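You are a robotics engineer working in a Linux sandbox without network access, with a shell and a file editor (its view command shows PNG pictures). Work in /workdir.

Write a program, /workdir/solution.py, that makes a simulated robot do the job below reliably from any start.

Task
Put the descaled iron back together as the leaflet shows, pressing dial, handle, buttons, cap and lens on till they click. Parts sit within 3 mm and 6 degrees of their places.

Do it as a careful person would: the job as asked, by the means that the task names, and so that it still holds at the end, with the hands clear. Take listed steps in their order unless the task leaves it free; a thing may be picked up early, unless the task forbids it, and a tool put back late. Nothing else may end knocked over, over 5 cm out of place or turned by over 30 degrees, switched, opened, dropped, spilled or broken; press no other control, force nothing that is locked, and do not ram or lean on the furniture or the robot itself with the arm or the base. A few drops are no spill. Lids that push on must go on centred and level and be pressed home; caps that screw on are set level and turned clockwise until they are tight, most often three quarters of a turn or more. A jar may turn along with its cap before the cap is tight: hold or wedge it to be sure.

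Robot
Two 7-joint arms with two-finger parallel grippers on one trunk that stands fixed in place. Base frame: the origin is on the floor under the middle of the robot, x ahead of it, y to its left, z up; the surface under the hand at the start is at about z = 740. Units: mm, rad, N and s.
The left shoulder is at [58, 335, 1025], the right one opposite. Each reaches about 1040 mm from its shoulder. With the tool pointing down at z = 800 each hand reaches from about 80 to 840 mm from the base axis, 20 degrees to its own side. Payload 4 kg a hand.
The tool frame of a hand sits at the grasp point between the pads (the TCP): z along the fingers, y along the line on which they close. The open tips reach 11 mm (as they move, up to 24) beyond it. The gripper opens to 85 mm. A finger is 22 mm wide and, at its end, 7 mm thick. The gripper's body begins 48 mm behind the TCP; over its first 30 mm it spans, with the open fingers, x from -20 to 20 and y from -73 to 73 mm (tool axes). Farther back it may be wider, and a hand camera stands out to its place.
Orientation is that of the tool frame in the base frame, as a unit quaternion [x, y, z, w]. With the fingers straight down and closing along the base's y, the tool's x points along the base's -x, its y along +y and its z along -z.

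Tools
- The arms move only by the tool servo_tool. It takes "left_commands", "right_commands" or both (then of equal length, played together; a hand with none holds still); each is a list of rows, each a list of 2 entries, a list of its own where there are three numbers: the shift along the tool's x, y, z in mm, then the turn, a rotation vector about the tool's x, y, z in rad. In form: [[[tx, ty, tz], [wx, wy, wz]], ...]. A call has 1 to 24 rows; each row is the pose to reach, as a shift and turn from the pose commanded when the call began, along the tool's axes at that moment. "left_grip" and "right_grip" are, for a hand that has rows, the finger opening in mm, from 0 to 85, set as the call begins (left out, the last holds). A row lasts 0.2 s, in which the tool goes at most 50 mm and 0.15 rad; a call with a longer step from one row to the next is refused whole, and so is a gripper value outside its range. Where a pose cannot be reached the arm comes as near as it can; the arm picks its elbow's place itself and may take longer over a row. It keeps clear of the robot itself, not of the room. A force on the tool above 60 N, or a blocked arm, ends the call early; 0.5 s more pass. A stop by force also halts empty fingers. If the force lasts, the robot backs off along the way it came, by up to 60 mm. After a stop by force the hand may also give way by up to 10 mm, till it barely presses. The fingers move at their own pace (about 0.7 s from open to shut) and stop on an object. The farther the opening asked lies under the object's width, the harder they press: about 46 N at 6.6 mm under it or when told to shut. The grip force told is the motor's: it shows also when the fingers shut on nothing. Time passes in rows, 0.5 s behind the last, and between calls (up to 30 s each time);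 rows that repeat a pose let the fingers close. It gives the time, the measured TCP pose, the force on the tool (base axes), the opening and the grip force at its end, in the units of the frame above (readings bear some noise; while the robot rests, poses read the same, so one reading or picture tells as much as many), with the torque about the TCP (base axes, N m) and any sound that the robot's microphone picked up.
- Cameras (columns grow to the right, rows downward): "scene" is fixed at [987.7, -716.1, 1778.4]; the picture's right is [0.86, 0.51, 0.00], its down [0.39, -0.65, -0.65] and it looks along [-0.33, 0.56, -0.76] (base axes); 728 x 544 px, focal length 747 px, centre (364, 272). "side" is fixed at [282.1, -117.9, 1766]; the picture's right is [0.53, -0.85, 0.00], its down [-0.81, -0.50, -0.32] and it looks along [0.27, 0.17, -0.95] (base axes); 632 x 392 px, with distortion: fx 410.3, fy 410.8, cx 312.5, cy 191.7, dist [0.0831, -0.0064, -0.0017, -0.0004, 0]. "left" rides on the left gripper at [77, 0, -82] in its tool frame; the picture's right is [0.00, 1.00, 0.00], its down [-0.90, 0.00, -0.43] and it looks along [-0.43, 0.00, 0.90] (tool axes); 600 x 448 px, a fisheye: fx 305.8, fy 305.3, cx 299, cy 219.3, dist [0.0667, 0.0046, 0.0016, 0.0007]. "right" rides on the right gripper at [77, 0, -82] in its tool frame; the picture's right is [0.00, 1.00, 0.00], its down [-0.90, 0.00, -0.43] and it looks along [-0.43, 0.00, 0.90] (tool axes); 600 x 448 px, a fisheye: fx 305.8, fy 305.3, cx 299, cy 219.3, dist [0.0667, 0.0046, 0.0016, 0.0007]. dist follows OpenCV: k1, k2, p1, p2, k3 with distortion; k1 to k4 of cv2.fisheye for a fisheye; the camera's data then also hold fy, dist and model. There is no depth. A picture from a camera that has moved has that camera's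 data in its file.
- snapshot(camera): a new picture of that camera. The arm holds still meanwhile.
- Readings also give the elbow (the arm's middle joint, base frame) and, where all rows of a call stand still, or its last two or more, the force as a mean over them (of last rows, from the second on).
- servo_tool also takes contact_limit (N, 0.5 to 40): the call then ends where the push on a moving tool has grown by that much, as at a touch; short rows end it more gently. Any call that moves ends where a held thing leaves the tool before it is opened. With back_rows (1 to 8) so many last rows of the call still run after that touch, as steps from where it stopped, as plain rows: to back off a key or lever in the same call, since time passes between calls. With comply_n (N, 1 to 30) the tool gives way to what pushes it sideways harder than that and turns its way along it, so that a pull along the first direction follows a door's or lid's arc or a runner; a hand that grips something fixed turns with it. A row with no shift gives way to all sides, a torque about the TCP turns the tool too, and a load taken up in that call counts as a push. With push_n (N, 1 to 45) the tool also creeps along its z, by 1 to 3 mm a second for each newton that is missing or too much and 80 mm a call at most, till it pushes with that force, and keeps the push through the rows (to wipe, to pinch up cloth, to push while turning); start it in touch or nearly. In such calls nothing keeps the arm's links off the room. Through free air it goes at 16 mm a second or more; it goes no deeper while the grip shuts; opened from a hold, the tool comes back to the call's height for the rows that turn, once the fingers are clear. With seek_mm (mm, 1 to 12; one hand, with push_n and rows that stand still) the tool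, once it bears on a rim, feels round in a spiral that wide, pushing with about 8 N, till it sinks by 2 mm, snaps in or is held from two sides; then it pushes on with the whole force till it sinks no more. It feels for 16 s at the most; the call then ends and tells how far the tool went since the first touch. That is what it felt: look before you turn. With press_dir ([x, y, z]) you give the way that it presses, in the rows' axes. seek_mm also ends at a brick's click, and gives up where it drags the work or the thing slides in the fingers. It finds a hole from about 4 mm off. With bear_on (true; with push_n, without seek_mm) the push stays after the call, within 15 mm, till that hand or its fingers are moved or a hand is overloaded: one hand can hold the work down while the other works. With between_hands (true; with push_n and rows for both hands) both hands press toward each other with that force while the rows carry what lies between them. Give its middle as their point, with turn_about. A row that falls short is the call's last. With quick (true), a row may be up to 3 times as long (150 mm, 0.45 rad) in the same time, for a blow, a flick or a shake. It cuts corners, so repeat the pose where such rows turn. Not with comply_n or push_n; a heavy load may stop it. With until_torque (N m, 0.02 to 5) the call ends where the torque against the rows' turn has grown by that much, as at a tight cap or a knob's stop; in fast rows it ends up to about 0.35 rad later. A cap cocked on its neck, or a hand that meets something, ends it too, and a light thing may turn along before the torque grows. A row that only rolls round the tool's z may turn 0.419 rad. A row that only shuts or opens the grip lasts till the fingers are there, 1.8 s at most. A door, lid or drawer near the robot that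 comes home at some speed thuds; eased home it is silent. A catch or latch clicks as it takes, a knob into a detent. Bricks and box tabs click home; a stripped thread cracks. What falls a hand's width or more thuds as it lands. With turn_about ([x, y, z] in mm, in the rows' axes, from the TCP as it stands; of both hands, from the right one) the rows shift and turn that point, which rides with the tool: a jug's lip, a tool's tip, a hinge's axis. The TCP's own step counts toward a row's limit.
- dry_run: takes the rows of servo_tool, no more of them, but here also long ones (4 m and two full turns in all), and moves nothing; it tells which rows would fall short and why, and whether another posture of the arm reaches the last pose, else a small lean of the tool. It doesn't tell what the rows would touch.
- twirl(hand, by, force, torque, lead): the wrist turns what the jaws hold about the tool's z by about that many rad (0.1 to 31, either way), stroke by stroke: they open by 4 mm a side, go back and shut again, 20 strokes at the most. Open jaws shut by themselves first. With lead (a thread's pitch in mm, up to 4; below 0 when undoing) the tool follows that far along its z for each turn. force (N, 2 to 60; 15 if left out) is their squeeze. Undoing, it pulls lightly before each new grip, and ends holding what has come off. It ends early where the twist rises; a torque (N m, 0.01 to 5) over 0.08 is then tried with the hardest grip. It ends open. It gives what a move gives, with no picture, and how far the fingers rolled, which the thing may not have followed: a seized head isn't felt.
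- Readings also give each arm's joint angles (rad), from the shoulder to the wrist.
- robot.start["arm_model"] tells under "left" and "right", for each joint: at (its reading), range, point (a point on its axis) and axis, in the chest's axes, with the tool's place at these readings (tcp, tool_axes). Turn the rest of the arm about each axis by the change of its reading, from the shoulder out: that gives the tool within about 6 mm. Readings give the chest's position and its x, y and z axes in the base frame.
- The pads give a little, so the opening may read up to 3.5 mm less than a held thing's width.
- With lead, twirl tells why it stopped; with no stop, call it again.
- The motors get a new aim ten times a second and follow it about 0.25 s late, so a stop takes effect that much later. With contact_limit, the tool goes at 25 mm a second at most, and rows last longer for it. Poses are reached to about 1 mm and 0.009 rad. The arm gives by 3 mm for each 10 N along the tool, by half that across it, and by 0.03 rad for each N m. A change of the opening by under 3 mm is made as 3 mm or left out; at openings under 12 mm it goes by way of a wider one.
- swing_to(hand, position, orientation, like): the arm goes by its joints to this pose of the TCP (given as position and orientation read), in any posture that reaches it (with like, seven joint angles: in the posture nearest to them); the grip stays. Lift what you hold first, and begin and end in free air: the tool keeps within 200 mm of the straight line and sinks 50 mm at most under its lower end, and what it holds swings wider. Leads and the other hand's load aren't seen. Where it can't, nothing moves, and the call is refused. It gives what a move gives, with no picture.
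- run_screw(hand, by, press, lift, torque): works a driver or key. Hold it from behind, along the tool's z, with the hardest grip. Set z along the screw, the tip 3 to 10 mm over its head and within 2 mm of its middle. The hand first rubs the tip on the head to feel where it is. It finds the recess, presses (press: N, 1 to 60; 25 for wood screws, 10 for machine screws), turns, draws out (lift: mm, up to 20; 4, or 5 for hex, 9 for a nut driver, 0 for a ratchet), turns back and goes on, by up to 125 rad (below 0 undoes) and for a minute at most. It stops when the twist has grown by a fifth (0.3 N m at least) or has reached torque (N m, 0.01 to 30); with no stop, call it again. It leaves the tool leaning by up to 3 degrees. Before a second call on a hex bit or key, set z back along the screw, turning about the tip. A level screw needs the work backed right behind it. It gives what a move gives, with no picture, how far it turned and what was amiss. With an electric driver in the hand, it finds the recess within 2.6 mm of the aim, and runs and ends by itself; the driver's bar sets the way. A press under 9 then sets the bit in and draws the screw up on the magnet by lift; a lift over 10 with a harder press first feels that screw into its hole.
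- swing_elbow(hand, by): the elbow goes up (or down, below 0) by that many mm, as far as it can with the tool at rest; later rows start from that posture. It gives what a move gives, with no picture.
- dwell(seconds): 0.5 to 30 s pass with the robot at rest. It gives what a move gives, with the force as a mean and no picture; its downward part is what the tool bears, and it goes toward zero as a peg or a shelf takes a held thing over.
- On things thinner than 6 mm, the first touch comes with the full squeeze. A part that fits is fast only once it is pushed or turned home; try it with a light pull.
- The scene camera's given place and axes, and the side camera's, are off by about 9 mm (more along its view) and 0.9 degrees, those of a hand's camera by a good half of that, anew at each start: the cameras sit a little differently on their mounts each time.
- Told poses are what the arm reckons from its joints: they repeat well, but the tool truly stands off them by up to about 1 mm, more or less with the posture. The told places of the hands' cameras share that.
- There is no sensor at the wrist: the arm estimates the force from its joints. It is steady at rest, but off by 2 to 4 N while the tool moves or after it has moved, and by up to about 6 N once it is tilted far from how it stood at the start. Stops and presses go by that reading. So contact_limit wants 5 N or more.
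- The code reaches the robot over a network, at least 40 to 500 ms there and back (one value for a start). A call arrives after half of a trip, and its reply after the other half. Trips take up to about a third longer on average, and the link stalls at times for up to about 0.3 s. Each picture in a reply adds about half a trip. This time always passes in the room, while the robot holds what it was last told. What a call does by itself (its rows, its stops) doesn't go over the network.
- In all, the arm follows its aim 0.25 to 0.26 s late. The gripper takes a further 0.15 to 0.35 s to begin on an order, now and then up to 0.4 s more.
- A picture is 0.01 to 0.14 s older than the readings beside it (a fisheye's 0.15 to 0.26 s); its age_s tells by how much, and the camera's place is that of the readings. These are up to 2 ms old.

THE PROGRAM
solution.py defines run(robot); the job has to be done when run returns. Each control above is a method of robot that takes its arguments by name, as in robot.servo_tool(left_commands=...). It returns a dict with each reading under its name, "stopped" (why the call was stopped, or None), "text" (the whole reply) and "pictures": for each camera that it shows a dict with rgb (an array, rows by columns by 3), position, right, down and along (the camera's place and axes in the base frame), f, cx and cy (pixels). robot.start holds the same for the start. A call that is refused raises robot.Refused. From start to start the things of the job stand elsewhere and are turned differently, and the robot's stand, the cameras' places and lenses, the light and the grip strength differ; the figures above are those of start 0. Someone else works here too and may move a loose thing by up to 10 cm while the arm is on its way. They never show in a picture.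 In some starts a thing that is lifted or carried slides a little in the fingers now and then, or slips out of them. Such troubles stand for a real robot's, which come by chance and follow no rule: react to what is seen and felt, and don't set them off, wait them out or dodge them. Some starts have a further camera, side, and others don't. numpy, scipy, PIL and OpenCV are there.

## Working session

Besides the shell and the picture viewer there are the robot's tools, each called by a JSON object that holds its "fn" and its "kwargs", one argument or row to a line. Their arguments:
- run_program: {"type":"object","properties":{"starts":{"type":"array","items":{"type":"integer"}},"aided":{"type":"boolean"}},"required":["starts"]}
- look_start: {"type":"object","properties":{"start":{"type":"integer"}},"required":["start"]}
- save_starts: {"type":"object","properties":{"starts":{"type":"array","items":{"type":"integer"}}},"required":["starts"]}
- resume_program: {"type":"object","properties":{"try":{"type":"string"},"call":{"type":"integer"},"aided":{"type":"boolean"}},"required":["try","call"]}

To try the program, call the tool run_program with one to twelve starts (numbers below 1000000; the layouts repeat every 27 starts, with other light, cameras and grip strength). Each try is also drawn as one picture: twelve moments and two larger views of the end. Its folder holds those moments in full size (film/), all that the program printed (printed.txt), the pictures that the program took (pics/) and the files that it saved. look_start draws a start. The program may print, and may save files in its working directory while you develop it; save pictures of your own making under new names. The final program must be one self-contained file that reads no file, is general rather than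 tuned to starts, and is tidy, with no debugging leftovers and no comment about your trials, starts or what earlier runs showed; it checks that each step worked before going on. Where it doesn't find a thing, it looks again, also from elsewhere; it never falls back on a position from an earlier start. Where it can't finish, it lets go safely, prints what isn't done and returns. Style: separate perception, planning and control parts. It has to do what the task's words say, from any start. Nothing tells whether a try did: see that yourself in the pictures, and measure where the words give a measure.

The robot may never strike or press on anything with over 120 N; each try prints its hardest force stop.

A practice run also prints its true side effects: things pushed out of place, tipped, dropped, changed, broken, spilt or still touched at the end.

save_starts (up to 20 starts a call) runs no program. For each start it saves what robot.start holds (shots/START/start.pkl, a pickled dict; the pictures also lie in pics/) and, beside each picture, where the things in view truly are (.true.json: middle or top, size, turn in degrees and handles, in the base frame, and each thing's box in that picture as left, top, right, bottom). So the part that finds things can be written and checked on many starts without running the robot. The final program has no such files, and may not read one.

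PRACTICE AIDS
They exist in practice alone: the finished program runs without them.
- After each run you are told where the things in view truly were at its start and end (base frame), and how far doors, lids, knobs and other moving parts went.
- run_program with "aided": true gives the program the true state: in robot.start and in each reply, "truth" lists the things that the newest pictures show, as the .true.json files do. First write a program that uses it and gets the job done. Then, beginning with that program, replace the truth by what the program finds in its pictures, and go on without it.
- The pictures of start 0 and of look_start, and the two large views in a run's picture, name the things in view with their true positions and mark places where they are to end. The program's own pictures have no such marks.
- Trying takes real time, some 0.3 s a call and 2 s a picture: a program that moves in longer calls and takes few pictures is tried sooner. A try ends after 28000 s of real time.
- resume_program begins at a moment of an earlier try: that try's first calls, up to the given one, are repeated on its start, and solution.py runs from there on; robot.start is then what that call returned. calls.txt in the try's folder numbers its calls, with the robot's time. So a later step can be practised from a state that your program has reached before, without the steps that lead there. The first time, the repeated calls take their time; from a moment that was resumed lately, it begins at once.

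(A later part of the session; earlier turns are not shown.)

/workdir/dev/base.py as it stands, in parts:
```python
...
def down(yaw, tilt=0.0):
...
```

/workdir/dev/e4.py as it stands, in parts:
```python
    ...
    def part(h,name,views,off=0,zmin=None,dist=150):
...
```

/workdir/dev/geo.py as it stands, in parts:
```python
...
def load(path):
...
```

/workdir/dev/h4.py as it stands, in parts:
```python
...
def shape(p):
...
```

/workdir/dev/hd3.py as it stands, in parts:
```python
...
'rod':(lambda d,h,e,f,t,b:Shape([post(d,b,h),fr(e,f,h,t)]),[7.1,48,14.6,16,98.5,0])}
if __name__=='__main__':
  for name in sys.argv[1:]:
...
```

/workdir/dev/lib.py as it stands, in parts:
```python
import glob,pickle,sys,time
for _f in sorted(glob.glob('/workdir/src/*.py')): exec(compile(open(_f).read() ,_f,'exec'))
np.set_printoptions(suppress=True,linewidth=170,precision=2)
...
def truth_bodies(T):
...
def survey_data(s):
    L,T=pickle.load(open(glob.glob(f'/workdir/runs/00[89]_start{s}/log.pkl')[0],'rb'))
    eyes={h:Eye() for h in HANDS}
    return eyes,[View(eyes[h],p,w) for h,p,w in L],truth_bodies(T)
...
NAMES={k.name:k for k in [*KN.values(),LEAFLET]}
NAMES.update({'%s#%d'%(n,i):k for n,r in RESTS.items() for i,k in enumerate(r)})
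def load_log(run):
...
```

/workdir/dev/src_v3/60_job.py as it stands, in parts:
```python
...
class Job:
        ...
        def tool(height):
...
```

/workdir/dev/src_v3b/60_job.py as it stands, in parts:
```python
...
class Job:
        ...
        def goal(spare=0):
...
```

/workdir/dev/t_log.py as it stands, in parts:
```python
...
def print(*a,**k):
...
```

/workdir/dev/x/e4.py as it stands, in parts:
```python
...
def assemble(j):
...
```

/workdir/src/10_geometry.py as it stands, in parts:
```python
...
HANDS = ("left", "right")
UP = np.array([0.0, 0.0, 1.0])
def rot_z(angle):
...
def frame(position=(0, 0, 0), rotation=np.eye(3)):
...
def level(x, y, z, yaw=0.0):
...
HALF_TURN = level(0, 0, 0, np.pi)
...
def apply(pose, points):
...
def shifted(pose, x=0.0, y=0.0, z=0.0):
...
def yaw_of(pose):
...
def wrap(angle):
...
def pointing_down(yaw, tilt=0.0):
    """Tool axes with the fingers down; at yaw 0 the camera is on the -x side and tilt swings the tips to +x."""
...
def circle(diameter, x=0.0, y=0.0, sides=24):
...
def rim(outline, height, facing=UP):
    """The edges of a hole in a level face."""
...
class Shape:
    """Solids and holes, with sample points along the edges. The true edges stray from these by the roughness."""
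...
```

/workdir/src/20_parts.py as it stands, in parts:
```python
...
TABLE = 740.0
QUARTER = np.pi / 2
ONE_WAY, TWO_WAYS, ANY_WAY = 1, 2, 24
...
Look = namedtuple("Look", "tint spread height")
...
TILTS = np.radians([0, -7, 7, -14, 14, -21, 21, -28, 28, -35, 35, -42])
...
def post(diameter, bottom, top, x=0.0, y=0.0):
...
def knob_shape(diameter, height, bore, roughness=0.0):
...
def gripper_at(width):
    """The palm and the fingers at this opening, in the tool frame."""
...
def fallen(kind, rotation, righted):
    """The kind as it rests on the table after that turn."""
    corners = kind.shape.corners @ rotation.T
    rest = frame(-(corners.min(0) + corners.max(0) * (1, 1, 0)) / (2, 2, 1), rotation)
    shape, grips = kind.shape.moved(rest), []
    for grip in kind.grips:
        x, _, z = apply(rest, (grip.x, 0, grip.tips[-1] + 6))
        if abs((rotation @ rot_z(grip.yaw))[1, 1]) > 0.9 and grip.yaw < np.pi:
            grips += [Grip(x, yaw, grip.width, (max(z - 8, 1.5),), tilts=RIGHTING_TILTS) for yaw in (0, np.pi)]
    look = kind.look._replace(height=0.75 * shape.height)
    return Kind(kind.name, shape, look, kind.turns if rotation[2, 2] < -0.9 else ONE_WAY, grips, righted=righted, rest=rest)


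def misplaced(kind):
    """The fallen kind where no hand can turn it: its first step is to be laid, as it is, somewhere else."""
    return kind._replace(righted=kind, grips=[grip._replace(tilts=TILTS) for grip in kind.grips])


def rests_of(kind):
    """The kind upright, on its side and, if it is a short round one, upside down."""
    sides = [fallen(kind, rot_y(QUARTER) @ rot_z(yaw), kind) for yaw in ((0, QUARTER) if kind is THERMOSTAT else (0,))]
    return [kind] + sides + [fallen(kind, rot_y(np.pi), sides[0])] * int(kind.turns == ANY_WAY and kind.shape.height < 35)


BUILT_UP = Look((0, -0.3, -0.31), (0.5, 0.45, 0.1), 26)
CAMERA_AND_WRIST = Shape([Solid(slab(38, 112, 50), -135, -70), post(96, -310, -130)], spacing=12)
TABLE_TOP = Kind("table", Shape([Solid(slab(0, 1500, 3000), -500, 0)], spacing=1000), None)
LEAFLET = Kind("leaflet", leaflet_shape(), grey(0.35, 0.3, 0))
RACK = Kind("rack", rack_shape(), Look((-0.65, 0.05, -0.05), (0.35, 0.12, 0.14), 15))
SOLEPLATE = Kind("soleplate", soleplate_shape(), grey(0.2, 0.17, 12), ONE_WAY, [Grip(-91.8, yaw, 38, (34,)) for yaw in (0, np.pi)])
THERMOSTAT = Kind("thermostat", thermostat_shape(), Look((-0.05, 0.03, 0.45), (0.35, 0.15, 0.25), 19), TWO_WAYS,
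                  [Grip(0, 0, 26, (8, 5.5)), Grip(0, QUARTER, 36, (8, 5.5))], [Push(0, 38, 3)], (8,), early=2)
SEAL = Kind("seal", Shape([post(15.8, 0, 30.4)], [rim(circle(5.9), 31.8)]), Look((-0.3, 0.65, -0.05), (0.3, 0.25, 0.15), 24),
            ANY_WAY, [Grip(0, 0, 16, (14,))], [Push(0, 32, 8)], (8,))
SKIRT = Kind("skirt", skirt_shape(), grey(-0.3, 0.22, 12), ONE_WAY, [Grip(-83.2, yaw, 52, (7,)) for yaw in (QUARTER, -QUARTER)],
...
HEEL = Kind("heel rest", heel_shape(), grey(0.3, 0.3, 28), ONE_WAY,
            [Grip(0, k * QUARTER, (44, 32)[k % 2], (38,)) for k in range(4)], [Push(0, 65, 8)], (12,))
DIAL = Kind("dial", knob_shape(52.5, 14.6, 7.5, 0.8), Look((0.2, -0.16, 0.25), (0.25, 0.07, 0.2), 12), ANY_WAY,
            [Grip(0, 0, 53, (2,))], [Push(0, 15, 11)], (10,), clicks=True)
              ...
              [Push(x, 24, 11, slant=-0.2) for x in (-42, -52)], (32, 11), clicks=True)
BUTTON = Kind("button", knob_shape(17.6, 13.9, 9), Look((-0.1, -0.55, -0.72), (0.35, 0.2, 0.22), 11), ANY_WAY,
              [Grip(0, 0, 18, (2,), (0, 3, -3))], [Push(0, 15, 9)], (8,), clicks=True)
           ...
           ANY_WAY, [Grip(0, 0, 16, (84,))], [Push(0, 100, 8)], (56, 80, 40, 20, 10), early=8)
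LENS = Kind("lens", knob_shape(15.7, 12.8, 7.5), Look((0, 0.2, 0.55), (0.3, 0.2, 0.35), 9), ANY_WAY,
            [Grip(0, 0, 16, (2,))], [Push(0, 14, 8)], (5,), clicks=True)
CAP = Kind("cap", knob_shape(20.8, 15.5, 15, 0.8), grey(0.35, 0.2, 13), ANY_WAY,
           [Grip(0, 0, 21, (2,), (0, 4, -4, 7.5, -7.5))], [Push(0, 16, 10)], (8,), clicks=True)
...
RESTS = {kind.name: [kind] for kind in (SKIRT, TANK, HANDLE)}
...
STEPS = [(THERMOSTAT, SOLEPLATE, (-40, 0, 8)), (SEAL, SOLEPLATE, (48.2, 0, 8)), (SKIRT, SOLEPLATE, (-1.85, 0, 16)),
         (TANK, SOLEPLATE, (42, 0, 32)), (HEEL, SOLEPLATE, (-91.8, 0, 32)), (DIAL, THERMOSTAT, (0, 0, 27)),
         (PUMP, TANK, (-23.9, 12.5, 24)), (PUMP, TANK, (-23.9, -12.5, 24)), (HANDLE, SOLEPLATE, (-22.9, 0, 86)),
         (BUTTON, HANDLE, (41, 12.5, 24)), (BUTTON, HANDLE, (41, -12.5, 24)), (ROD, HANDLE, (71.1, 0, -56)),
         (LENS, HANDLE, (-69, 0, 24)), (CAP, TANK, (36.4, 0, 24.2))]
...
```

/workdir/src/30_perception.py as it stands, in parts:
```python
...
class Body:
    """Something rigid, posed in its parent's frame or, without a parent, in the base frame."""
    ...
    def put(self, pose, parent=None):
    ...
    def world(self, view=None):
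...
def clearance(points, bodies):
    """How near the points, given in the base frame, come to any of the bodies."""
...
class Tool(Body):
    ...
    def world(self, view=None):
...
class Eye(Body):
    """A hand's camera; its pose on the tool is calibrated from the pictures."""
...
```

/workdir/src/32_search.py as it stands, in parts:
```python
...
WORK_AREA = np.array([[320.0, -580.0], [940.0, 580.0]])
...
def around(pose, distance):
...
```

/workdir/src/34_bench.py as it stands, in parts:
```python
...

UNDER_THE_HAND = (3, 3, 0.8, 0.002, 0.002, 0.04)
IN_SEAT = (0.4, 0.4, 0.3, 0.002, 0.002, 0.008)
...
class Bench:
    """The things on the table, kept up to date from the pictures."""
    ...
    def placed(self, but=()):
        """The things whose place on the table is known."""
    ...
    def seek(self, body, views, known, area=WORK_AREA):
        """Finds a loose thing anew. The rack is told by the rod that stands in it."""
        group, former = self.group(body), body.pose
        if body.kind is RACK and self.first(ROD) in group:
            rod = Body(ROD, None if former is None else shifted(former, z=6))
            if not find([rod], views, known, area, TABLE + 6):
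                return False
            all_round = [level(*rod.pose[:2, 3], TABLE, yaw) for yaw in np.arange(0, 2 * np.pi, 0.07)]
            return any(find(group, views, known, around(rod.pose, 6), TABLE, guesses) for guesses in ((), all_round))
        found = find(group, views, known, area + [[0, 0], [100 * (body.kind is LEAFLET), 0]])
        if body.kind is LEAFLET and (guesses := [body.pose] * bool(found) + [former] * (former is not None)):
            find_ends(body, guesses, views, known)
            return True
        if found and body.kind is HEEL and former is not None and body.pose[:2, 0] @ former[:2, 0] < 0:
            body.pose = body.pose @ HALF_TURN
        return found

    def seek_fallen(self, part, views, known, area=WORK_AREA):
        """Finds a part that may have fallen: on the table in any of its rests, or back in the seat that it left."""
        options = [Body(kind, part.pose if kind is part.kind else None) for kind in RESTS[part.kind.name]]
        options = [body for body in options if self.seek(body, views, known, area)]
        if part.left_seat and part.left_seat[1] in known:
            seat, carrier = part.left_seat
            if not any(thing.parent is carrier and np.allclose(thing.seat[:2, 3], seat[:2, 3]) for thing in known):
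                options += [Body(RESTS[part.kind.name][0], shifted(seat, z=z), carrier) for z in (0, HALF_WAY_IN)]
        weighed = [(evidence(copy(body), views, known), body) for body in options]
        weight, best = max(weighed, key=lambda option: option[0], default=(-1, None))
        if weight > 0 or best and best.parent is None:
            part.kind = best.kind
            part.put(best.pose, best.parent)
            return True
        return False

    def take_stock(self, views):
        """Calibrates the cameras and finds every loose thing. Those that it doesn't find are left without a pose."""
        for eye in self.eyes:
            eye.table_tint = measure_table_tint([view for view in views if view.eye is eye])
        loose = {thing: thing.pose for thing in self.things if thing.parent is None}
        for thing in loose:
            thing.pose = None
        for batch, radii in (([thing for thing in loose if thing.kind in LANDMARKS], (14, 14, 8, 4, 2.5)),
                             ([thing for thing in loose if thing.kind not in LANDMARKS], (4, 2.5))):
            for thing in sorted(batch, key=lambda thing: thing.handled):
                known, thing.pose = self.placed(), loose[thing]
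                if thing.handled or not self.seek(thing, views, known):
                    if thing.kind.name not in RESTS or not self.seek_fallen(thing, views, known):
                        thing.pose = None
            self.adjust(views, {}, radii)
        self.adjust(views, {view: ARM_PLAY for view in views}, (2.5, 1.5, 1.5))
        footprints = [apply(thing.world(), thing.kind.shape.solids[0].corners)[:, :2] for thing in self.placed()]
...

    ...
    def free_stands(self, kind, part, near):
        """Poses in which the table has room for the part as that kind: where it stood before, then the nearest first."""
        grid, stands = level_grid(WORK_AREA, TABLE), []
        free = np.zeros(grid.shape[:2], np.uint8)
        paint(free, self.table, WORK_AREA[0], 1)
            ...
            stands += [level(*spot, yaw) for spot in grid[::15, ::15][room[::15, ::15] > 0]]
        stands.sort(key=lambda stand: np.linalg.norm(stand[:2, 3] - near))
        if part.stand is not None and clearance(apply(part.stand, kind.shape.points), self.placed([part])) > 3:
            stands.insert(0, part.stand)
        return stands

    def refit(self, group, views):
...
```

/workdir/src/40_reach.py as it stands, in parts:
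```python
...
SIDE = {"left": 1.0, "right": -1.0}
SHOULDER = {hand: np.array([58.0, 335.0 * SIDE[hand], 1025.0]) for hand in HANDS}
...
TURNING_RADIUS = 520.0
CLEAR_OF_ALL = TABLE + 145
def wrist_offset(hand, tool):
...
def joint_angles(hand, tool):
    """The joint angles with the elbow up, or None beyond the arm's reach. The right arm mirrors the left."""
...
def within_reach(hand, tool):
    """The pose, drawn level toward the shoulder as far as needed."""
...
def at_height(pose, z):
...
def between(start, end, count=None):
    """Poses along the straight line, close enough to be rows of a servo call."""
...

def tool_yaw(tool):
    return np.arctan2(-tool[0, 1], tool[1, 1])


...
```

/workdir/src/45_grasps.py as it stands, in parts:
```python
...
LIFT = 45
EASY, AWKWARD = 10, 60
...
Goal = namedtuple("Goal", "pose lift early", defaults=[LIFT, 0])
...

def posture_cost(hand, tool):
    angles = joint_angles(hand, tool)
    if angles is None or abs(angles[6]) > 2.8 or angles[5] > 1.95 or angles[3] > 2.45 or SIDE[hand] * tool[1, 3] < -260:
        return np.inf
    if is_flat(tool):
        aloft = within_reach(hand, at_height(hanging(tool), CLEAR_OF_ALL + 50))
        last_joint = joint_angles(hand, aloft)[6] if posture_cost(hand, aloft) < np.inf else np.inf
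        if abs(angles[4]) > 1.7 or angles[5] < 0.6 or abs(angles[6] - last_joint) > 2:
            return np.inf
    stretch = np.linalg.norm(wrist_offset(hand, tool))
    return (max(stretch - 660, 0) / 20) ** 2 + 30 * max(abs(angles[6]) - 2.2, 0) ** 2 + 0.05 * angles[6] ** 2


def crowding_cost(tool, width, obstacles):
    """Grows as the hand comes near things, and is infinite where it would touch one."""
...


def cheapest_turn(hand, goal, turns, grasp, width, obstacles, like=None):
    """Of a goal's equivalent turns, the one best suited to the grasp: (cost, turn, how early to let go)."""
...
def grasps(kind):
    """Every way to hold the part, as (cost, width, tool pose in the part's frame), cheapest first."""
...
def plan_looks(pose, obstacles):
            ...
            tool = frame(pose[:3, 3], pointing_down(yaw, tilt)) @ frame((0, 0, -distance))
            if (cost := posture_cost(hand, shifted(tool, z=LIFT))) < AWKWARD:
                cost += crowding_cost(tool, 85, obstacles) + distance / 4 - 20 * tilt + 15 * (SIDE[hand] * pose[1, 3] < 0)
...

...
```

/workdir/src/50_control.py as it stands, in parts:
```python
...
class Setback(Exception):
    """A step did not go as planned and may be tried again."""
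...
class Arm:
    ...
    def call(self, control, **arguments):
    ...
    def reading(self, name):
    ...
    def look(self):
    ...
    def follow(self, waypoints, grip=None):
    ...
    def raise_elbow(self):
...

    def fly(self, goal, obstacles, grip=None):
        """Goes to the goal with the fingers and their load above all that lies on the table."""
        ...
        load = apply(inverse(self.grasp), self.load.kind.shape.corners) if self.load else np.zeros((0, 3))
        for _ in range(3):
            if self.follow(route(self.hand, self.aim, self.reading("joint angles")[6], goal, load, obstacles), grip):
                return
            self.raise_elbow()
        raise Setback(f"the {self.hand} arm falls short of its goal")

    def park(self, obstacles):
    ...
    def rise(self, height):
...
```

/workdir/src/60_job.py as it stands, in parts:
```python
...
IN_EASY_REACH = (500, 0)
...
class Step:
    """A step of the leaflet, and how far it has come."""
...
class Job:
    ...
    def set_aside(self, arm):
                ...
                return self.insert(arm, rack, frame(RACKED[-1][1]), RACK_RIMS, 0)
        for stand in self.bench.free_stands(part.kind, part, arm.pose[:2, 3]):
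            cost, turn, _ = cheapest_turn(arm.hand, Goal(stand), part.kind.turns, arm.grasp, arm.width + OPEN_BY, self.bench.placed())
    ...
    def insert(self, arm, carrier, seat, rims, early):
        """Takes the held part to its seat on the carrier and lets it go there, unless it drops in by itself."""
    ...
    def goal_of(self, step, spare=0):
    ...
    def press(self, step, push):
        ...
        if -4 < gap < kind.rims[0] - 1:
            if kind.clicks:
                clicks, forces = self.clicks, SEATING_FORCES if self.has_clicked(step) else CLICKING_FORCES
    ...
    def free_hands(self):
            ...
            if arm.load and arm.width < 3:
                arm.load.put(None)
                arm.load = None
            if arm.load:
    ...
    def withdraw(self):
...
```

View /workdir/v/a.png

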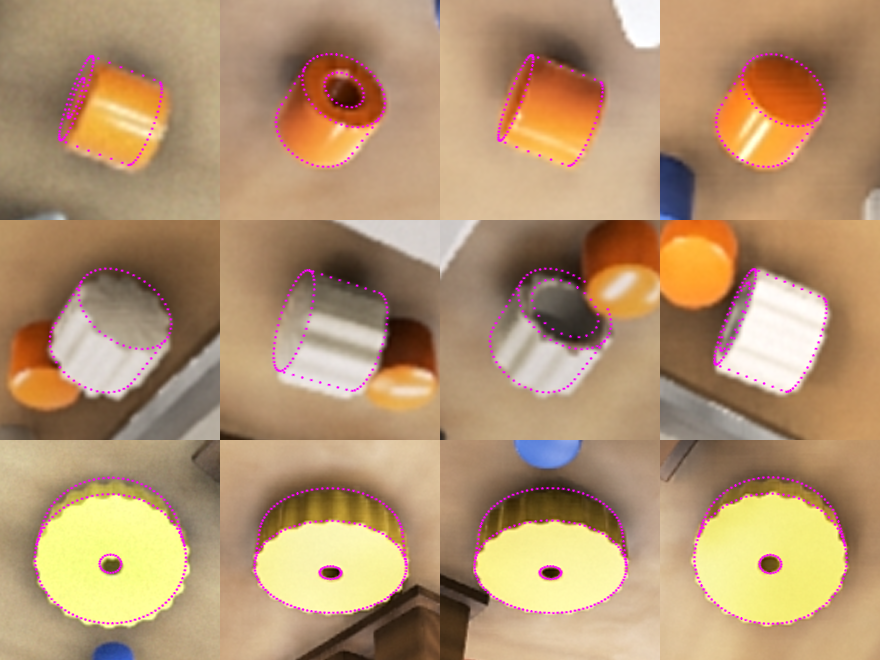

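```bash
cd /workdir; grep -A30 Traceback runs/029_start10/log.txt | grep -v "~~\|\^\^" | cut -c1-200 | tail -9; cp -r src dev/src_v5; python3 - <<'E'
def sub(f,a,b):
    s=open(f).read(); assert s.count(a)==1,(f,a,s.count(a)); open(f,'w').write(s.replace(a,b))
s=open('src/40_reach.py').read()
a=s.index('def tool_yaw(tool):')
s=s[:a]+'''def bearing_of(hand, tool):
    x, y = tool[:2, 3] - SHOULDER[hand][:2]
    return np.arctan2(y, x)


def heading(hand, tool):
    """The tool's yaw, counted in such a way that it never jumps while the last joint keeps within its range."""
    middle = bearing_of(hand, tool) + np.pi
    return middle + wrap(np.arctan2(-tool[0, 1], tool[1, 1]) - middle)


def is_flat(tool):
    """Whether the fingers point nearer to level than to straight down."""
    return tool[2, 2] > -0.7


def flight(hand, start, goal, cruise):
    """Waypoints up from the start, over at the cruising height, and down onto the goal.

    A long way leads round the shoulder with the fingers straight down, where the wrist never has to flip."""
    tops = [at_height(pose, max(pose[2, 3], cruise)) for pose in (start, goal)]
    first, last = (np.array([min(np.hypot(*(top[:2, 3] - SHOULDER[hand][:2])), TURNING_RADIUS), bearing_of(hand, top),
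                             top[2, 3], heading(hand, top)]) for top in tops)
    corners = [start, tops[0]]
    if abs(last - first)[1::2].max() > 0.3 or is_flat(start) != is_flat(goal):
        for radius, bearing, z, yaw in np.linspace(first, last, int(np.linalg.norm((last - first) / (42, 0.08, 42, 0.13))) + 2):
            corners.append(frame(SHOULDER[hand] * (1, 1, 0) + rot_z(bearing) @ (radius, 0, z), pointing_down(yaw)))
    corners += [tops[1], goal]
    return [within_reach(hand, pose) for before, after in zip(corners, corners[1:]) for pose in between(before, after)]


def route(hand, start, goal, load, obstacles):
    """The lowest flight on which the hand and its load (points in the tool frame) pass over the obstacles."""
    points = np.vstack([gripper_at(0).corners, gripper_at(85).corners, CAMERA_AND_WRIST.points, load])
    hang = -min((points @ up).min() for up in (start[2, :3], goal[2, :3], -UP))
    options = []
    for extra in (0, 50, 100, 150):
        waypoints = flight(hand, start, goal, CLEAR_OF_ALL + hang + extra)
        swept = np.vstack([apply(pose, points) for pose in waypoints if pose[2, 3] > CLEAR_OF_ALL + hang - 1])
        options.append((min(clearance(swept, obstacles), 20), waypoints))
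    return max(options, key=lambda option: option[0])[1]
'''
open('src/40_reach.py','w').write(s)
s=open('src/45_grasps.py').read()
a=s.index('def posture_cost'); b=s.index('def crowding_cost')
s=s[:a]+'''def posture_cost(hand, tool):
    """Grows as the arm nears its limits. Infinite beyond them, near a flip of the wrist, the trunk or the other arm."""
    angles, wrist = joint_angles(hand, tool), SHOULDER[hand] + wrist_offset(hand, tool)
    if angles is None or SIDE[hand] * tool[1, 3] < -260 or wrist[0] + 0.2 * SIDE[hand] * wrist[1] < 260:
        return np.inf
    roll = max(abs(angles[6]), abs(heading(hand, tool) - bearing_of(hand, tool) - np.pi))
    if roll > 2.8 or angles[3] > 2.45 or abs(angles[4]) > 1.7 or not (0.6 if is_flat(tool) else 0.2) < angles[5] < 1.95:
        return np.inf
    stretch = np.linalg.norm(wrist_offset(hand, tool))
    return (max(stretch - 660, 0) / 20) ** 2 + 30 * max(roll - 2.2, 0) ** 2 + 0.05 * roll ** 2


'''+s[b:]
open('src/45_grasps.py','w').write(s)
sub('src/50_control.py','''        for _ in range(3):
            if self.follow(route(self.hand, self.aim, self.reading("joint angles")[6], goal, load, obstacles), grip):
                return
            self.raise_elbow()
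        raise Setback(f"the {self.hand} arm falls short of its goal")
''','''        for remedy in (self.raise_elbow, self.raise_elbow, self.unwind, self.raise_elbow):
            if self.follow(route(self.hand, self.aim, goal, load, obstacles), grip):
                return
            remedy()
        raise Setback(f"the {self.hand} arm falls short of its goal")
''')
sub('src/50_control.py','''    def fly(self, goal''','''    def unwind(self):
        """Brings a stuck arm back to its usual posture, high over the table."""
        self.rise(max(TABLE + 280 - self.aim[2, 3], 0))
        pose = frame((450, 300 * SIDE[self.hand], TABLE + 330), pointing_down(np.pi))
        self.call("swing_to", hand=self.hand, position=pose[:3, 3].tolist(), like=joint_angles(self.hand, pose).tolist(),
                  orientation=Rotation.from_matrix(pose[:3, :3]).as_quat().tolist())
        self.aim = self.pose

    def fly(self, goal''')
sub('src/34_bench.py','''        stands.sort(key=lambda stand: np.linalg.norm(stand[:2, 3] - near))
        if part.stand is not None and clearance(apply(part.stand, kind.shape.points), self.placed([part])) > 3:
            stands.insert(0, part.stand)
        return stands
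''','''        if part.stand is not None and clearance(apply(part.stand, kind.shape.points), self.placed([part])) > 3:
            stands.append(part.stand)
        return sorted(stands, key=lambda stand: np.linalg.norm(stand[:2, 3] - near))
''')
sub('src/34_bench.py','as that kind: where it stood before, then the nearest first."""','as that kind, the nearest first."""')
sub('src/60_job.py','self.bench.free_stands(part.kind, part, arm.pose[:2, 3]):','self.bench.free_stands(part.kind, part, (arm.pose if part.stand is None else part.stand)[:2, 3]):')
sub('src/34_bench.py','''        if found and body.kind is HEEL and former is not None and body.pose[:2, 0] @ former[:2, 0] < 0:
            body.pose = body.pose @ HALF_TURN
''','''        if found and body.kind.name in REVERSALS and not body.kind.righted and former is not None and body.pose[:2, 0] @ former[:2, 0] < 0:
            body.pose = body.pose @ REVERSALS[body.kind.name]
''')
sub('src/34_bench.py','''UNDER_THE_HAND =''','''# Things that look much the same turned end for end, and that turn.
REVERSALS = {HEEL.name: HALF_TURN, RACK.name: level(-152, 0, 0, np.pi)}

UNDER_THE_HAND =''')
sub('src/34_bench.py','''        options = [body for body in options if self.seek(body, views, known, area)]
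''','''        options = [body for body in options if self.seek(body, views, known, area)]
        options += [Body(body.kind, body.pose @ HALF_TURN) for body in options if body.kind.righted and body.kind.turns == ONE_WAY]
''')
sub('src/34_bench.py','''                if thing.handled or not self.seek(thing, views, known):
                    if thing.kind.name not in RESTS or not self.seek_fallen(thing, views, known):
                        thing.pose = None
''','''                areas = ([] if thing.pose is None else [around(thing.pose, 160)]) + [WORK_AREA]
                if thing.handled or not self.seek(thing, views, known):
                    if thing.kind.name not in RESTS or not any(self.seek_fallen(thing, views, known, area) for area in areas):
                        thing.pose = None
''')
sub('src/60_job.py','''                arm.load.put(None)
''','''                arm.load.put(level(*arm.pose[:2, 3], TABLE))
''')
sub('src/20_parts.py','knob_shape(52.5, 14.6, 7.5, 0.8)','knob_shape(52.5, 14.6, 6.5, 0.8)')
sub('src/20_parts.py','knob_shape(17.6, 13.9, 9)','knob_shape(17.6, 13.9, 8.2)')
sub('src/20_parts.py','knob_shape(15.7, 12.8, 7.5)','knob_shape(15.7, 12.8, 6.5)')
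sub('src/20_parts.py','knob_shape(20.8, 15.5, 15, 0.8)','knob_shape(20.8, 15.5, 17, 0.8)')
sub('src/20_parts.py','''Shape([post(15.8, 0, 30.4)], [rim(circle(5.9), 31.8)]), Look((-0.3, 0.65, -0.05), (0.3, 0.25, 0.15), 24),
            ANY_WAY,''','''Shape([post(15.8, 0, 30.4)], [rim(circle(5.9), 31.8), rim(circle(5.9), 0, -UP)]),
            Look((-0.3, 0.65, -0.05), (0.3, 0.25, 0.15), 24), ANY_WAY,''')
sub('src/20_parts.py','"""The kind upright, on its side and, if it is a short round one, upside down."""','"""The kind upright, on its side and, if it is a knob, upside down."""')
sub('src/20_parts.py','int(kind.turns == ANY_WAY and kind.shape.height < 35)','kind.clicks')
sub('src/20_parts.py','look = kind.look._replace(height=0.75 * shape.height)','look = (CREAM if kind is THERMOSTAT else kind.look)._replace(height=0.75 * shape.height)')
sub('src/20_parts.py','BUILT_UP = Look((0, -0.3, -0.31), (0.5, 0.45, 0.1), 26)','BUILT_UP = Look((0, -0.3, -0.31), (0.5, 0.45, 0.1), 26)\nCREAM = Look((0.2, -0.1, 0), (0.4, 0.12, 0.35), 25)')
sub('src/20_parts.py','''    return kind._replace(righted=kind, grips=[grip._replace(tilts=TILTS) for grip in kind.grips])
''','''    grips, length = [grip._replace(tilts=TILTS) for grip in kind.grips], np.ptp(kind.shape.corners[:, 0])
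    by_the_ends = [grip._replace(x=0, yaw=grip.yaw + QUARTER, width=length) for grip in grips if length < 66]
    return kind._replace(righted=kind, grips=grips + by_the_ends)
''')
E
ls dev/p*.py; cat dev/p5.py | head -40
```

```text
    for hand, tool in plan_looks(pose, bench.placed()):
  File "solution.py", line 1189, in plan_looks
    return sorted(looks, key=lambda look: (look[0], joint_angles(*look)[6]))
  File "solution.py", line 1189, in <lambda>
    return sorted(looks, key=lambda look: (look[0], joint_angles(*look)[6]))
TypeError: 'NoneType' object is not subscriptable

!!! c223 TypeError: 'NoneType' object is not subscriptable
END c223 t471 cpu180 rss709
dev/p1.py
dev/p2.py
dev/p3.py
dev/p4.py
dev/p5.py
exec(open('/workdir/dev/lib.py').read())
def trial(pose,upto,rack):
    b=Bench([]); b.first(SOLEPLATE).put(pose); b.first(RACK).put(rack); b.first(LEAFLET).put(level(max(860,pose[0,3]+150),100,TABLE)); j=Job.__new__(Job); j.bench=b; j.done=[]
    for kind,on,seat in STEPS:
        if kind is upto: break
        part=[p for p in b.things if p.kind is kind and p not in j.done][0]; part.put(frame(seat),b.first(on)); j.done.append(part)
    def sl(stand):
        iron=b.first(SOLEPLATE); part=[p for p in [iron]+j.done if p.kind in (SOLEPLATE,HEEL,HANDLE)][-1]; pl=plan_slide(part,stand,b.placed())
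        if pl: print('  slide',part.kind.name,pl.hand,round(pl.cost),(stand-pose)[:2,3],round(np.degrees(wrap(yaw_of(stand)-yaw_of(pose)))),end='')
        return pl is not None
    j.slide_iron=sl; t=time.time(); print(pose[:2,3],round(np.degrees(yaw_of(pose))),upto.name,end='')
    try: j.bring_within_reach(kind,b.first(on),frame(seat))
    except Setback as e: print('  FAIL',end='')
    print('  %ds'%(time.time()-t))
for x,y,a,k in [(623,-71,39,CAP),(650,0,0,CAP),(690,70,0,CAP),(730,0,0,CAP),(730,0,30,CAP),(690,0,180,SKIRT),(730,0,150,DIAL)]:
    trial(level(x,y,TABLE,np.radians(a)),k,level(x-170,-20,TABLE,-QUARTER))
```

```bash
cd /workdir; python3 - <<'E'
def sub(f,a,b):
    s=open(f).read(); assert s.count(a)==1,(f,a,s.count(a)); open(f,'w').write(s.replace(a,b))
sub('src/45_grasps.py','''            if (cost := posture_cost(hand, shifted(tool, z=LIFT))) < AWKWARD:''','''            if (cost := max(posture_cost(hand, shifted(tool, z=z)) for z in (0, LIFT))) < AWKWARD:''')
sub('src/45_grasps.py','(look[0], joint_angles(*look)[6])','(look[0], heading(*look))')
E
cat > dev/sim.py <<'E'
# offline run of the planner over whole layouts with an ideal arm
import sys,os
exec(open('/workdir/dev/lib.py').read().replace('/workdir/src/','/workdir/'+os.environ.get('SRC','src')+'/'))
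if not os.path.exists('/workdir/dev/layouts.pkl'):
    out={}
    for s in range(14):
        T=pickle.load(open(glob.glob(f'/workdir/runs/00[89]_start{s}/log.pkl')[0],'rb'))[1]; out[s]=[(b.kind.name,b.pose) for b in truth_bodies(T)]
    pickle.dump(out,open('/workdir/dev/layouts.pkl','wb'))
LAY=pickle.load(open('/workdir/dev/layouts.pkl','rb'))
class SimArm(Arm):
    def __init__(s,hand): s.hand=hand; s.eye=Eye(); s.aim=frame((490,220*SIDE[hand],1020),pointing_down(0)); s.load=s.plan=None; s.parked=False; s.clicks=0; s.first_view=None; s.w=85; s.Q=[]; s.rows=0; s.near=99
    pose=property(lambda s:s.aim); width=property(lambda s:s.w)
    def reading(s,n): return joint_angles(s.hand,s.aim) if 'joint' in n else np.zeros(3)
    def call(s,*a,**k): pass
    def look(s): return None
    def servo(s,poses,grip=None,bearing=False,**o):
        for p in poses:
            q=joint_angles(s.hand,p); s.Q.append(np.full(7,np.nan) if q is None else q)
            s.near=min(s.near,clearance(apply(p,np.vstack([CAMERA_AND_WRIST.points,gripper_at(85).corners])),J.tall_things))
        s.rows+=len(poses); s.aim=poses[-1]; s.parked=False
        if grip is not None: s.w=grip or s.want
        return True
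    def feel_down(s,goal,*a,**k): s.servo([goal]); return 0.
    def bear_down(s,*a,**k): s.clicks+=1; return 0.
Bench.track=lambda *a:True; Bench.track_held=lambda *a:None; Bench.take_stock=lambda *a:None; Job.gauge=lambda *a:True
_th=Job.take_hold
def th(j,part,plan):
    j.arms[plan.hand].want=plan.width-1; j.costs.append('%s%s%.0f'%(part.kind.name[:2],plan.hand[0].upper(),plan.cost)); return _th(j,part,plan)
Job.take_hold=th
def sim(s,jitter=0,seed=0):
    global J
    j=J=Job.__new__(Job); j.arms={h:SimArm(h) for h in HANDS}; b=j.bench=Bench([a.eye for a in j.arms.values()]); j.costs=[]; left=list(LAY[s]); rng=np.random.default_rng(seed)
    j.steps=[Step(k,b.first(c),frame(x)) for k,c,x in STEPS]; j.last_hand,j.first_stand='left',None
    M=level(*rng.uniform(-jitter,jitter,2)*(.5,1),0)
    for t in b.things:
        if t.parent is None and t.kind is not LEAFLET:
            i=[n for n,p in left].index(t.kind.name); t.put(M@left.pop(i)[1])
    sp=b.first(SOLEPLATE).pose; b.first(LEAFLET).put(level(max(815,sp[0,3]+150),sp[1,3]+60,TABLE))
    b.table=cv2.convexHull(np.vstack([apply(t.world(),t.kind.shape.solids[0].corners)[:,:2] for t in b.placed()]).astype('f4')).reshape(-1,2)
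    t0=time.time(); j.assemble(); j.withdraw(); Q=np.vstack([a.Q[1:] for a in j.arms.values()]); dq=max(np.nanmax(abs(np.diff(a.Q,axis=0))) for a in j.arms.values())
    print(s,'done',sum(x.done for x in j.steps),'rows',sum(a.rows for a in j.arms.values()),'nan',np.isnan(Q[:,0]).sum(),'q5 %.1f q6 %.2f..%.2f q7 %.2f dq %.1f leaf %.0f'%(np.nanmax(abs(Q[:,4])),np.nanmin(Q[:,5]),np.nanmax(Q[:,5]),np.nanmax(abs(Q[:,6])),dq,min(a.near for a in j.arms.values())),' '.join(j.costs),'%ds'%(time.time()-t0),flush=True)
if __name__=='__main__':
    for s in sys.argv[1:]: sim(int(s),int(os.environ.get('JIT',0)),int(s))
E
python3 dev/sim.py 0 > /dev/null 2>v/err.txt; tail -3 v/err.txt; (SRC=dev/src_v4 timeout 550 python3 dev/sim.py $(seq 0 13) > v/old.txt 2>&1 &); timeout 550 python3 dev/sim.py $(seq 0 13); sleep 5; echo; cat v/old.txt
```

```text
    if grip is not None: s.w=grip or s.want
                                     ^^^^^^
AttributeError: 'SimArm' object has no attribute 'want'

Traceback (most recent call last):
  File "/workdir/dev/sim.py", line 3, in <module>
    exec(open('/workdir/dev/lib.py').read().replace('/workdir/src/','/workdir/'+os.environ.get('SRC','src')+'/'))
    ~~~~^^^^^^^^^^^^^^^^^^^^^^^^^^^^^^^^^^^^^^^^^^^^^^^^^^^^^^^^^^^^^^^^^^^^^^^^^^^^^^^^^^^^^^^^^^^^^^^^^^^^^^^^^
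  File "<string>", line 33, in <module>
NameError: name 'RESTS' is not definedTraceback (most recent call last):
  File "/workdir/dev/sim.py", line 43, in <module>
    for s in sys.argv[1:]: sim(int(s),int(os.environ.get('JIT',0)),int(s))
                           ~~~^^^^^^^^^^^^^^^^^^^^^^^^^^^^^^^^^^^^^^^^^^^^
  File "/workdir/dev/sim.py", line 40, in sim
    t0=time.time(); j.assemble(); j.withdraw(); Q=np.vstack([a.Q[1:] for a in j.arms.values()]); dq=max(np.nanmax(abs(np.diff(a.Q,axis=0))) for a in j.arms.values())
                    ~~~~~~~~~~^^
  File "/workdir/src/60_job.py", line 384, in assemble
    self.press_home(step)
    ~~~~~~~~~~~~~~~^^^^^^
  File "/workdir/src/60_job.py", line 345, in press_home
    gap = self.press(step, push)
  File "/workdir/src/60_job.py", line 306, in press
    arm.set_grip(push.width)
    ~~~~~~~~~~~~^^^^^^^^^^^^
  File "/workdir/src/50_control.py", line 147, in set_grip
    self.servo([self.aim], grip=width)
    ~~~~~~~~~~^^^^^^^^^^^^^^^^^^^^^^^^
  File "/workdir/dev/sim.py", line 21, in servo
    if grip is not None: s.w=grip or s.want
                                     ^^^^^^
AttributeError: 'SimArm' object has no attribute 'want'
```

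```bash
cd /workdir; sed -i 's/s.near=99$/s.near=99; s.want=0/' dev/sim.py; sed -i 's/in RESTS.items() for/in globals().get("RESTS",{}).items() for/' dev/lib.py; (SRC=dev/src_v4 timeout 550 python3 dev/sim.py $(seq 0 13) > v/old.txt 2>&1 &); timeout 550 python3 dev/sim.py $(seq 0 13) 2>&1 | tail -20; sleep 5; echo; tail -20 v/old.txt
```

```text
0 done 14 rows 1294 nan 0 q5 0.4 q6 0.20..1.64 q7 2.71 dq 0.4 leaf 22 thR11 seR0 skL22 taR2 heL0 diL1 puL0 puL0 haL1 buR8 buR9 roL6 leL7 caR14 27s
1 done 14 rows 1269 nan 0 q5 0.7 q6 0.25..1.52 q7 2.71 dq 0.3 leaf 56 thL8 seL0 skL22 taR4 heL1 diR8 puL0 puL0 haL0 buL7 buL9 roL3 leR8 caL5 27s
2 done 14 rows 1280 nan 0 q5 0.7 q6 0.23..1.86 q7 2.71 dq 0.4 leaf 10 thR9 seL0 skL21 taL4 heL0 diR9 puL0 puL0 haL0 buL7 buL7 roL2 leL7 caR12 caL5 33s
3 done 14 rows 1377 nan 0 q5 0.8 q6 0.24..1.51 q7 2.71 dq 0.4 leaf 63 thR18 seL2 skL22 taR6 heL2 diR3 diL1 puL1 puL1 haL4 buL8 buL13 roL9 leL10 caR16 22s
4 done 14 rows 1221 nan 0 q5 0.7 q6 0.25..1.56 q7 2.71 dq 0.3 leaf 99 thR10 seR0 skL22 taR1 heL0 diL1 puL0 puL0 haL0 buL7 buL7 roL3 leL7 caR5 30s
5 done 14 rows 1162 nan 0 q5 0.3 q6 0.34..1.73 q7 2.71 dq 0.4 leaf 89 thR8 seR0 skL25 taR0 heL0 diR0 puR0 puR0 haR0 buR7 buR7 roR4 leR7 haL9 caR17 32s
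Setback: no hand can take the heel rest to its seat.
Setback: no hand can take the heel rest to its seat.
Setback: no hand can take the heel rest to its seat.
Setback: no hand can take the heel rest to its seat.
Setback: no hand can take the heel rest to its seat.
Setback: no hand can take the heel rest to its seat.
6 done 4 rows 1429 nan 0 q5 0.4 q6 0.52..1.81 q7 2.72 dq 0.5 leaf 28 thL8 seL7 skL22 taR16 71s
7 done 14 rows 1159 nan 0 q5 0.5 q6 0.28..1.51 q7 2.71 dq 0.3 leaf 30 thR8 seL0 skL22 taL1 heL0 diR0 puL0 puL0 haL0 buL7 buR17 roL2 leR7 caL11 32s
8 done 14 rows 1207 nan 0 q5 0.4 q6 0.24..1.49 q7 2.71 dq 0.3 leaf 22 thR9 seR1 skL26 taR0 heL3 diR0 puR0 puL0 haL1 buR7 buR7 roR2 leR8 caR5 26s
9 done 14 rows 1128 nan 0 q5 0.3 q6 0.30..1.71 q7 2.71 dq 0.4 leaf 66 thR8 seL0 skL24 taR0 heL6 diL0 puL0 puL0 haL0 buR7 buR7 roL2 leR7 caR5 31s
10 done 14 rows 1176 nan 0 q5 0.8 q6 0.24..1.49 q7 2.71 dq 0.3 leaf 49 thR9 seL0 skL22 taR3 heL2 diL1 puL0 puL0 haL1 buL7 buL8 roL3 leR8 caL6 27s
11 done 14 rows 1175 nan 0 q5 0.3 q6 0.34..1.54 q7 2.71 dq 0.3 leaf 28 thR9 seL1 skL22 taR0 heL0 diR1 puR0 puR0 haL3 buR7 buR7 roR3 leR10 caR5 27s
12 done 14 rows 1337 nan 0 q5 0.9 q6 0.21..1.60 q7 2.71 dq 0.3 leaf 50 thL9 seL0 skL31 taL2 heL3 diR6 puL0 puL1 haL6 buR11 buL8 roL10 leR8 caR0 caL6 23s
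13 done 14 rows 1202 nan 0 q5 0.6 q6 0.20..1.43 q7 2.71 dq 0.3 leaf 96 thL8 seR0 skL22 taR0 heL0 diR2 puL0 puL0 haL0 buL7 buR8 roL2 leL7 caR5 29s

0 done 14 rows 1236 nan 0 q5 0.5 q6 0.20..1.64 q7 2.72 dq 0.3 leaf 22 thR11 seR0 skL22 taR2 heL0 diL1 puL0 puL0 haL1 buR8 buR9 roL6 leL7 caR14 26s
1 done 14 rows 1219 nan 0 q5 0.4 q6 0.10..1.52 q7 2.72 dq 0.4 leaf 56 thL8 seL0 skL22 taR4 heL1 diR8 puL0 puL0 haL0 buL7 buL9 roL3 leR8 caL5 26s
2 done 14 rows 1221 nan 0 q5 1.2 q6 0.06..1.79 q7 2.72 dq 0.6 leaf 10 thR9 seL0 skL21 taL4 heL0 diR9 puL0 puL0 haL0 buL7 buL7 roL2 leL7 caR12 caL5 30s
3 done 14 rows 1330 nan 0 q5 1.8 q6 0.02..1.50 q7 2.72 dq 1.6 leaf 63 thR15 seL2 skL22 taR6 heL1 diR3 diL1 puL1 puL1 haL4 buL8 buL13 roL9 leL10 caR16 22s
4 done 14 rows 1161 nan 0 q5 0.4 q6 0.09..1.56 q7 2.72 dq 0.3 leaf 99 thR10 seR0 skL22 taR1 heL0 diL1 puL0 puL0 haL0 buL7 buL7 roL3 leL7 caR5 28s
5 done 14 rows 1117 nan 0 q5 0.3 q6 0.34..1.73 q7 2.72 dq 0.4 leaf 89 thR8 seR0 skL25 taR0 heL0 diR0 puR0 puR0 haR0 buR7 buR7 roR4 leR7 haL9 caR17 31s
Setback: no hand can take the heel rest to its seat.
Setback: no hand can take the heel rest to its seat.
Setback: no hand can take the heel rest to its seat.
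Setback: no hand can take the heel rest to its seat.
Setback: no hand can take the heel rest to its seat.
Setback: no hand can take the heel rest to its seat.
6 done 4 rows 1342 nan 0 q5 0.4 q6 0.48..1.78 q7 2.73 dq 0.4 leaf 28 thL8 seL7 skL22 taR16 72s
7 done 14 rows 1110 nan 0 q5 0.7 q6 0.28..1.50 q7 2.72 dq 0.3 leaf 30 thR8 seL0 skL22 taL1 heL0 diR0 puL0 puL0 haL0 buL7 buR17 roL2 leR7 caL11 34s
8 done 14 rows 1136 nan 0 q5 0.3 q6 0.24..1.49 q7 2.72 dq 0.3 leaf 22 thR9 seR1 skL26 taR0 heL3 diR0 puR0 puL0 haL1 buR7 buR7 roR2 leR8 caR5 26s
9 done 14 rows 1096 nan 0 q5 0.3 q6 0.30..1.70 q7 2.72 dq 0.4 leaf 66 thR8 seL0 skL24 taR0 heL6 diL0 puL0 puL0 haL0 buR7 buR7 roL2 leR7 caR5 29s
10 done 14 rows 1126 nan 0 q5 0.8 q6 0.24..1.49 q7 2.72 dq 0.3 leaf 49 thR9 seL0 skL22 taR3 heL2 diL1 puL0 puL0 haL1 buL7 buL8 roL3 leR8 caL6 25s
11 done 14 rows 1130 nan 0 q5 0.3 q6 0.34..1.54 q7 2.72 dq 0.3 leaf 28 thR9 seL1 skL22 taR0 heL0 diR1 puR0 puR0 haL3 buR7 buR7 roR3 leR10 caR5 27s
12 done 14 rows 1270 nan 0 q5 0.7 q6 0.05..1.57 q7 2.72 dq 0.4 leaf 50 thL9 seL0 skL28 taL2 heL3 diR6 puL0 puL1 haL6 buR11 buL8 roL10 leR8 caR0 caL6 23s
13 done 14 rows 1163 nan 0 q5 0.3 q6 0.13..1.43 q7 2.72 dq 0.3 leaf 96 thL8 seR0 skL22 taR0 heL0 diR2 puL0 puL0 haL0 buL7 buR8 roL2 leL7 caR5 30s
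```

```bash
cd /workdir; cat > dev/t1.py <<'E'
exec(open('/workdir/dev/sim.py').read().split("if __name__")[0])
SETBACKS_PER_STEP=1
sim(6); b=J.bench; st=J.steps[4]; part=st.part
print([(t.kind.name,t.world()[:2,3].round().tolist(),round(np.degrees(yaw_of(t.world())))) for t in b.things if t.parent is None])
goal=J.goal_of(st); ob=b.placed([part])
for (c,w,g),h in product(grasps(HEEL),HANDS):
    a=cheapest_turn(h,Goal(part.world()),1,g,w+14,ob)[0]; p=cheapest_turn(h,goal,1,g,w+5,ob)[0]
    if min(a,p)<np.inf and abs(g[2,0])<.13: print(h,w,'%.0f %.0f'%(np.degrees(np.arctan2(-g[0,1],g[1,1])),np.degrees(np.arcsin(-g[2,0]))),'%.0f %.0f'%(a,p),end=' | ')
S=b.free_stands(HEEL,part,IN_EASY_REACH); print(len(S),[s[:2,3].tolist() for s in S[:160:12]])
E
python3 dev/t1.py; grep -h "^## \|STOCK\|!!!" runs/02[456]_start6/log.txt | cut -c1-250 | head -30
```

```text
Setback: no hand can take the heel rest to its seat.
6 done 4 rows 547 nan 0 q5 0.4 q6 0.52..1.81 q7 2.72 dq 0.5 leaf 28 thL8 seL7 skL22 taR16 13s
[('dial', [596.0, -315.0], 112), ('soleplate', [727.0, 55.0], -81), ('handle', [519.0, 318.0], 81), ('leaflet', [877.0, 115.0], 0), ('heel rest', [904.0, 328.0], -26), ('rack', [606.0, -32.0], -83), ('button', [672.0, -342.0], 52), ('button', [622.0, -422.0], 163), ('lens', [497.0, -299.0], 61), ('cap', [770.0, -332.0], 116)]
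left 44 -0 -0 inf 5 | left 32 90 -0 inf 13 | left 44 180 -0 inf 5 | left 32 -90 -0 inf 5 | left 44 -0 -7 inf 9 | left 44 180 -7 inf 2 | left 32 -90 -7 inf 0 | left 44 -0 7 inf 2 | left 32 90 7 inf 8 | left 44 180 7 inf 9 | 556 [[530.0, -10.0], [530.0, -100.0], [530.0, 140.0], [590.0, -130.0], [560.0, -160.0], [620.0, -130.0], [590.0, -160.0], [650.0, -130.0], [620.0, -160.0], [680.0, -100.0], [650.0, -160.0], [590.0, 200.0], [680.0, -130.0], [560.0, -220.0]]
STOCK [0, 11] 176s dial 595,-314/0 skir 693,283/-1 sole 727,54/-81 hand 519,317/80 leaf 926,-47/13 tank 643,-199/130 heel 904,327/153 rack 607,-31/-82 seal 829,68/0 butt 672,-342/0 butt 621,-422/0 ther 509,-159/48 lens 496,-299/0 cap 769,-332/0
## thermostat left cost8 tilt-7 early2 c36 t62
## seal left cost7 tilt-28 early0 c67 t147
## skirt left cost20 tilt-7 early6 c100 t192
## tank right cost16 tilt-14 early0 c131 t246
## heel rest left cost32 tilt-28 early0 c163 t319
## heel rest left cost1 tilt-7 early0 c182 t359
## dial right cost0 tilt-0 early0 c213 t417
## dial left cost3 tilt-14 early0 c232 t448
## pump left cost3 tilt-21 early0 c266 t537
## pump left cost3 tilt-14 early0 c301 t618
## handle left cost5 tilt-21 early0 c337 t670
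!!! c368 Setback: the left arm stopped in row 4 (left hand): the arm was blocked; the commanded pose is now the measured one.
STOCK [74, 83] 57s sole 727,54/-80 leaf 927,-48/13 rack 607,-31/-82 butt 671,-342/0 butt 621,-422/0 lens 496,-299/0 cap 769,-331/0
!!! c412 Setback: the left arm stopped in row 4 (left hand): the arm was blocked; the commanded pose is now the measured one.
STOCK [85, 94] 71s sole 727,54/-80 leaf 926,-44/13 rack 607,-31/-82 butt 672,-342/0 butt 621,-422/0 lens 496,-299/0 cap 769,-331/0
!!! c456 Setback: the left arm stopped in row 4 (left hand): the arm was blocked; the commanded pose is now the measured one.
STOCK [96, 105] 86s sole 727,54/-80 leaf 926,-44/13 rack 607,-31/-82 butt 672,-342/0 butt 621,-422/0 lens 496,-299/0 cap 769,-331/0
!!! c501 Setback: the left arm stopped in row 4 (left hand): the arm was blocked; the commanded pose is now the measured one.
STOCK [107, 116] 57s sole 727,55/-80 leaf 926,-44/13 rack 607,-31/-82 butt 672,-342/0 butt 621,-422/0 lens 496,-299/0 cap 769,-331/0
!!! c546 Setback: the left arm stopped in row 4 (left hand): the arm was blocked; the commanded pose is now the measured one.
STOCK [118, 127] 58s sole 727,55/-80 leaf 927,-48/13 rack 607,-31/-82 butt 671,-342/0 butt 621,-422/0 lens 496,-299/0 cap 769,-331/0
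!!! c591 Setback: the left arm stopped in row 4 (left hand): the arm was blocked; the commanded pose is now the measured one.
!!! c594 Not done: handle, button, button, rod, lens, cap.
STOCK [0, 11] 40s dial 595,-314/0 skir 693,283/-1 sole 727,54/-81 hand 519,317/80 leaf 926,-47/13 tank 643,-198/130 heel 904,327/153 rack 607,-31/-82 seal 829,68/0 butt 672,-342/0 butt 621,-422/0 ther 509,-158/48 lens 496,-299/0 cap 769,-332/0
!!! c39 <run_path>.Setback: the left arm stopped in row 4 (left hand): the held thing left the tool; the commanded pose is now the measured one
STOCK [0, 11] 41s dial 595,-314/0 skir 693,283/-1 sole 727,54/-81 hand 519,317/80 leaf 926,-47/13 tank 643,-198/130 heel 904,327/153 rack 607,-31/-82 seal 829,68/0 butt 672,-342/0 butt 621,-422/0 ther 509,-159/48 lens 496,-299/0 cap 769,-332/0
!!! c93 Not done: thermostat, seal, skirt, tank, heel rest, dial, pump, pump, handle, button, button, rod, lens, cap.
```

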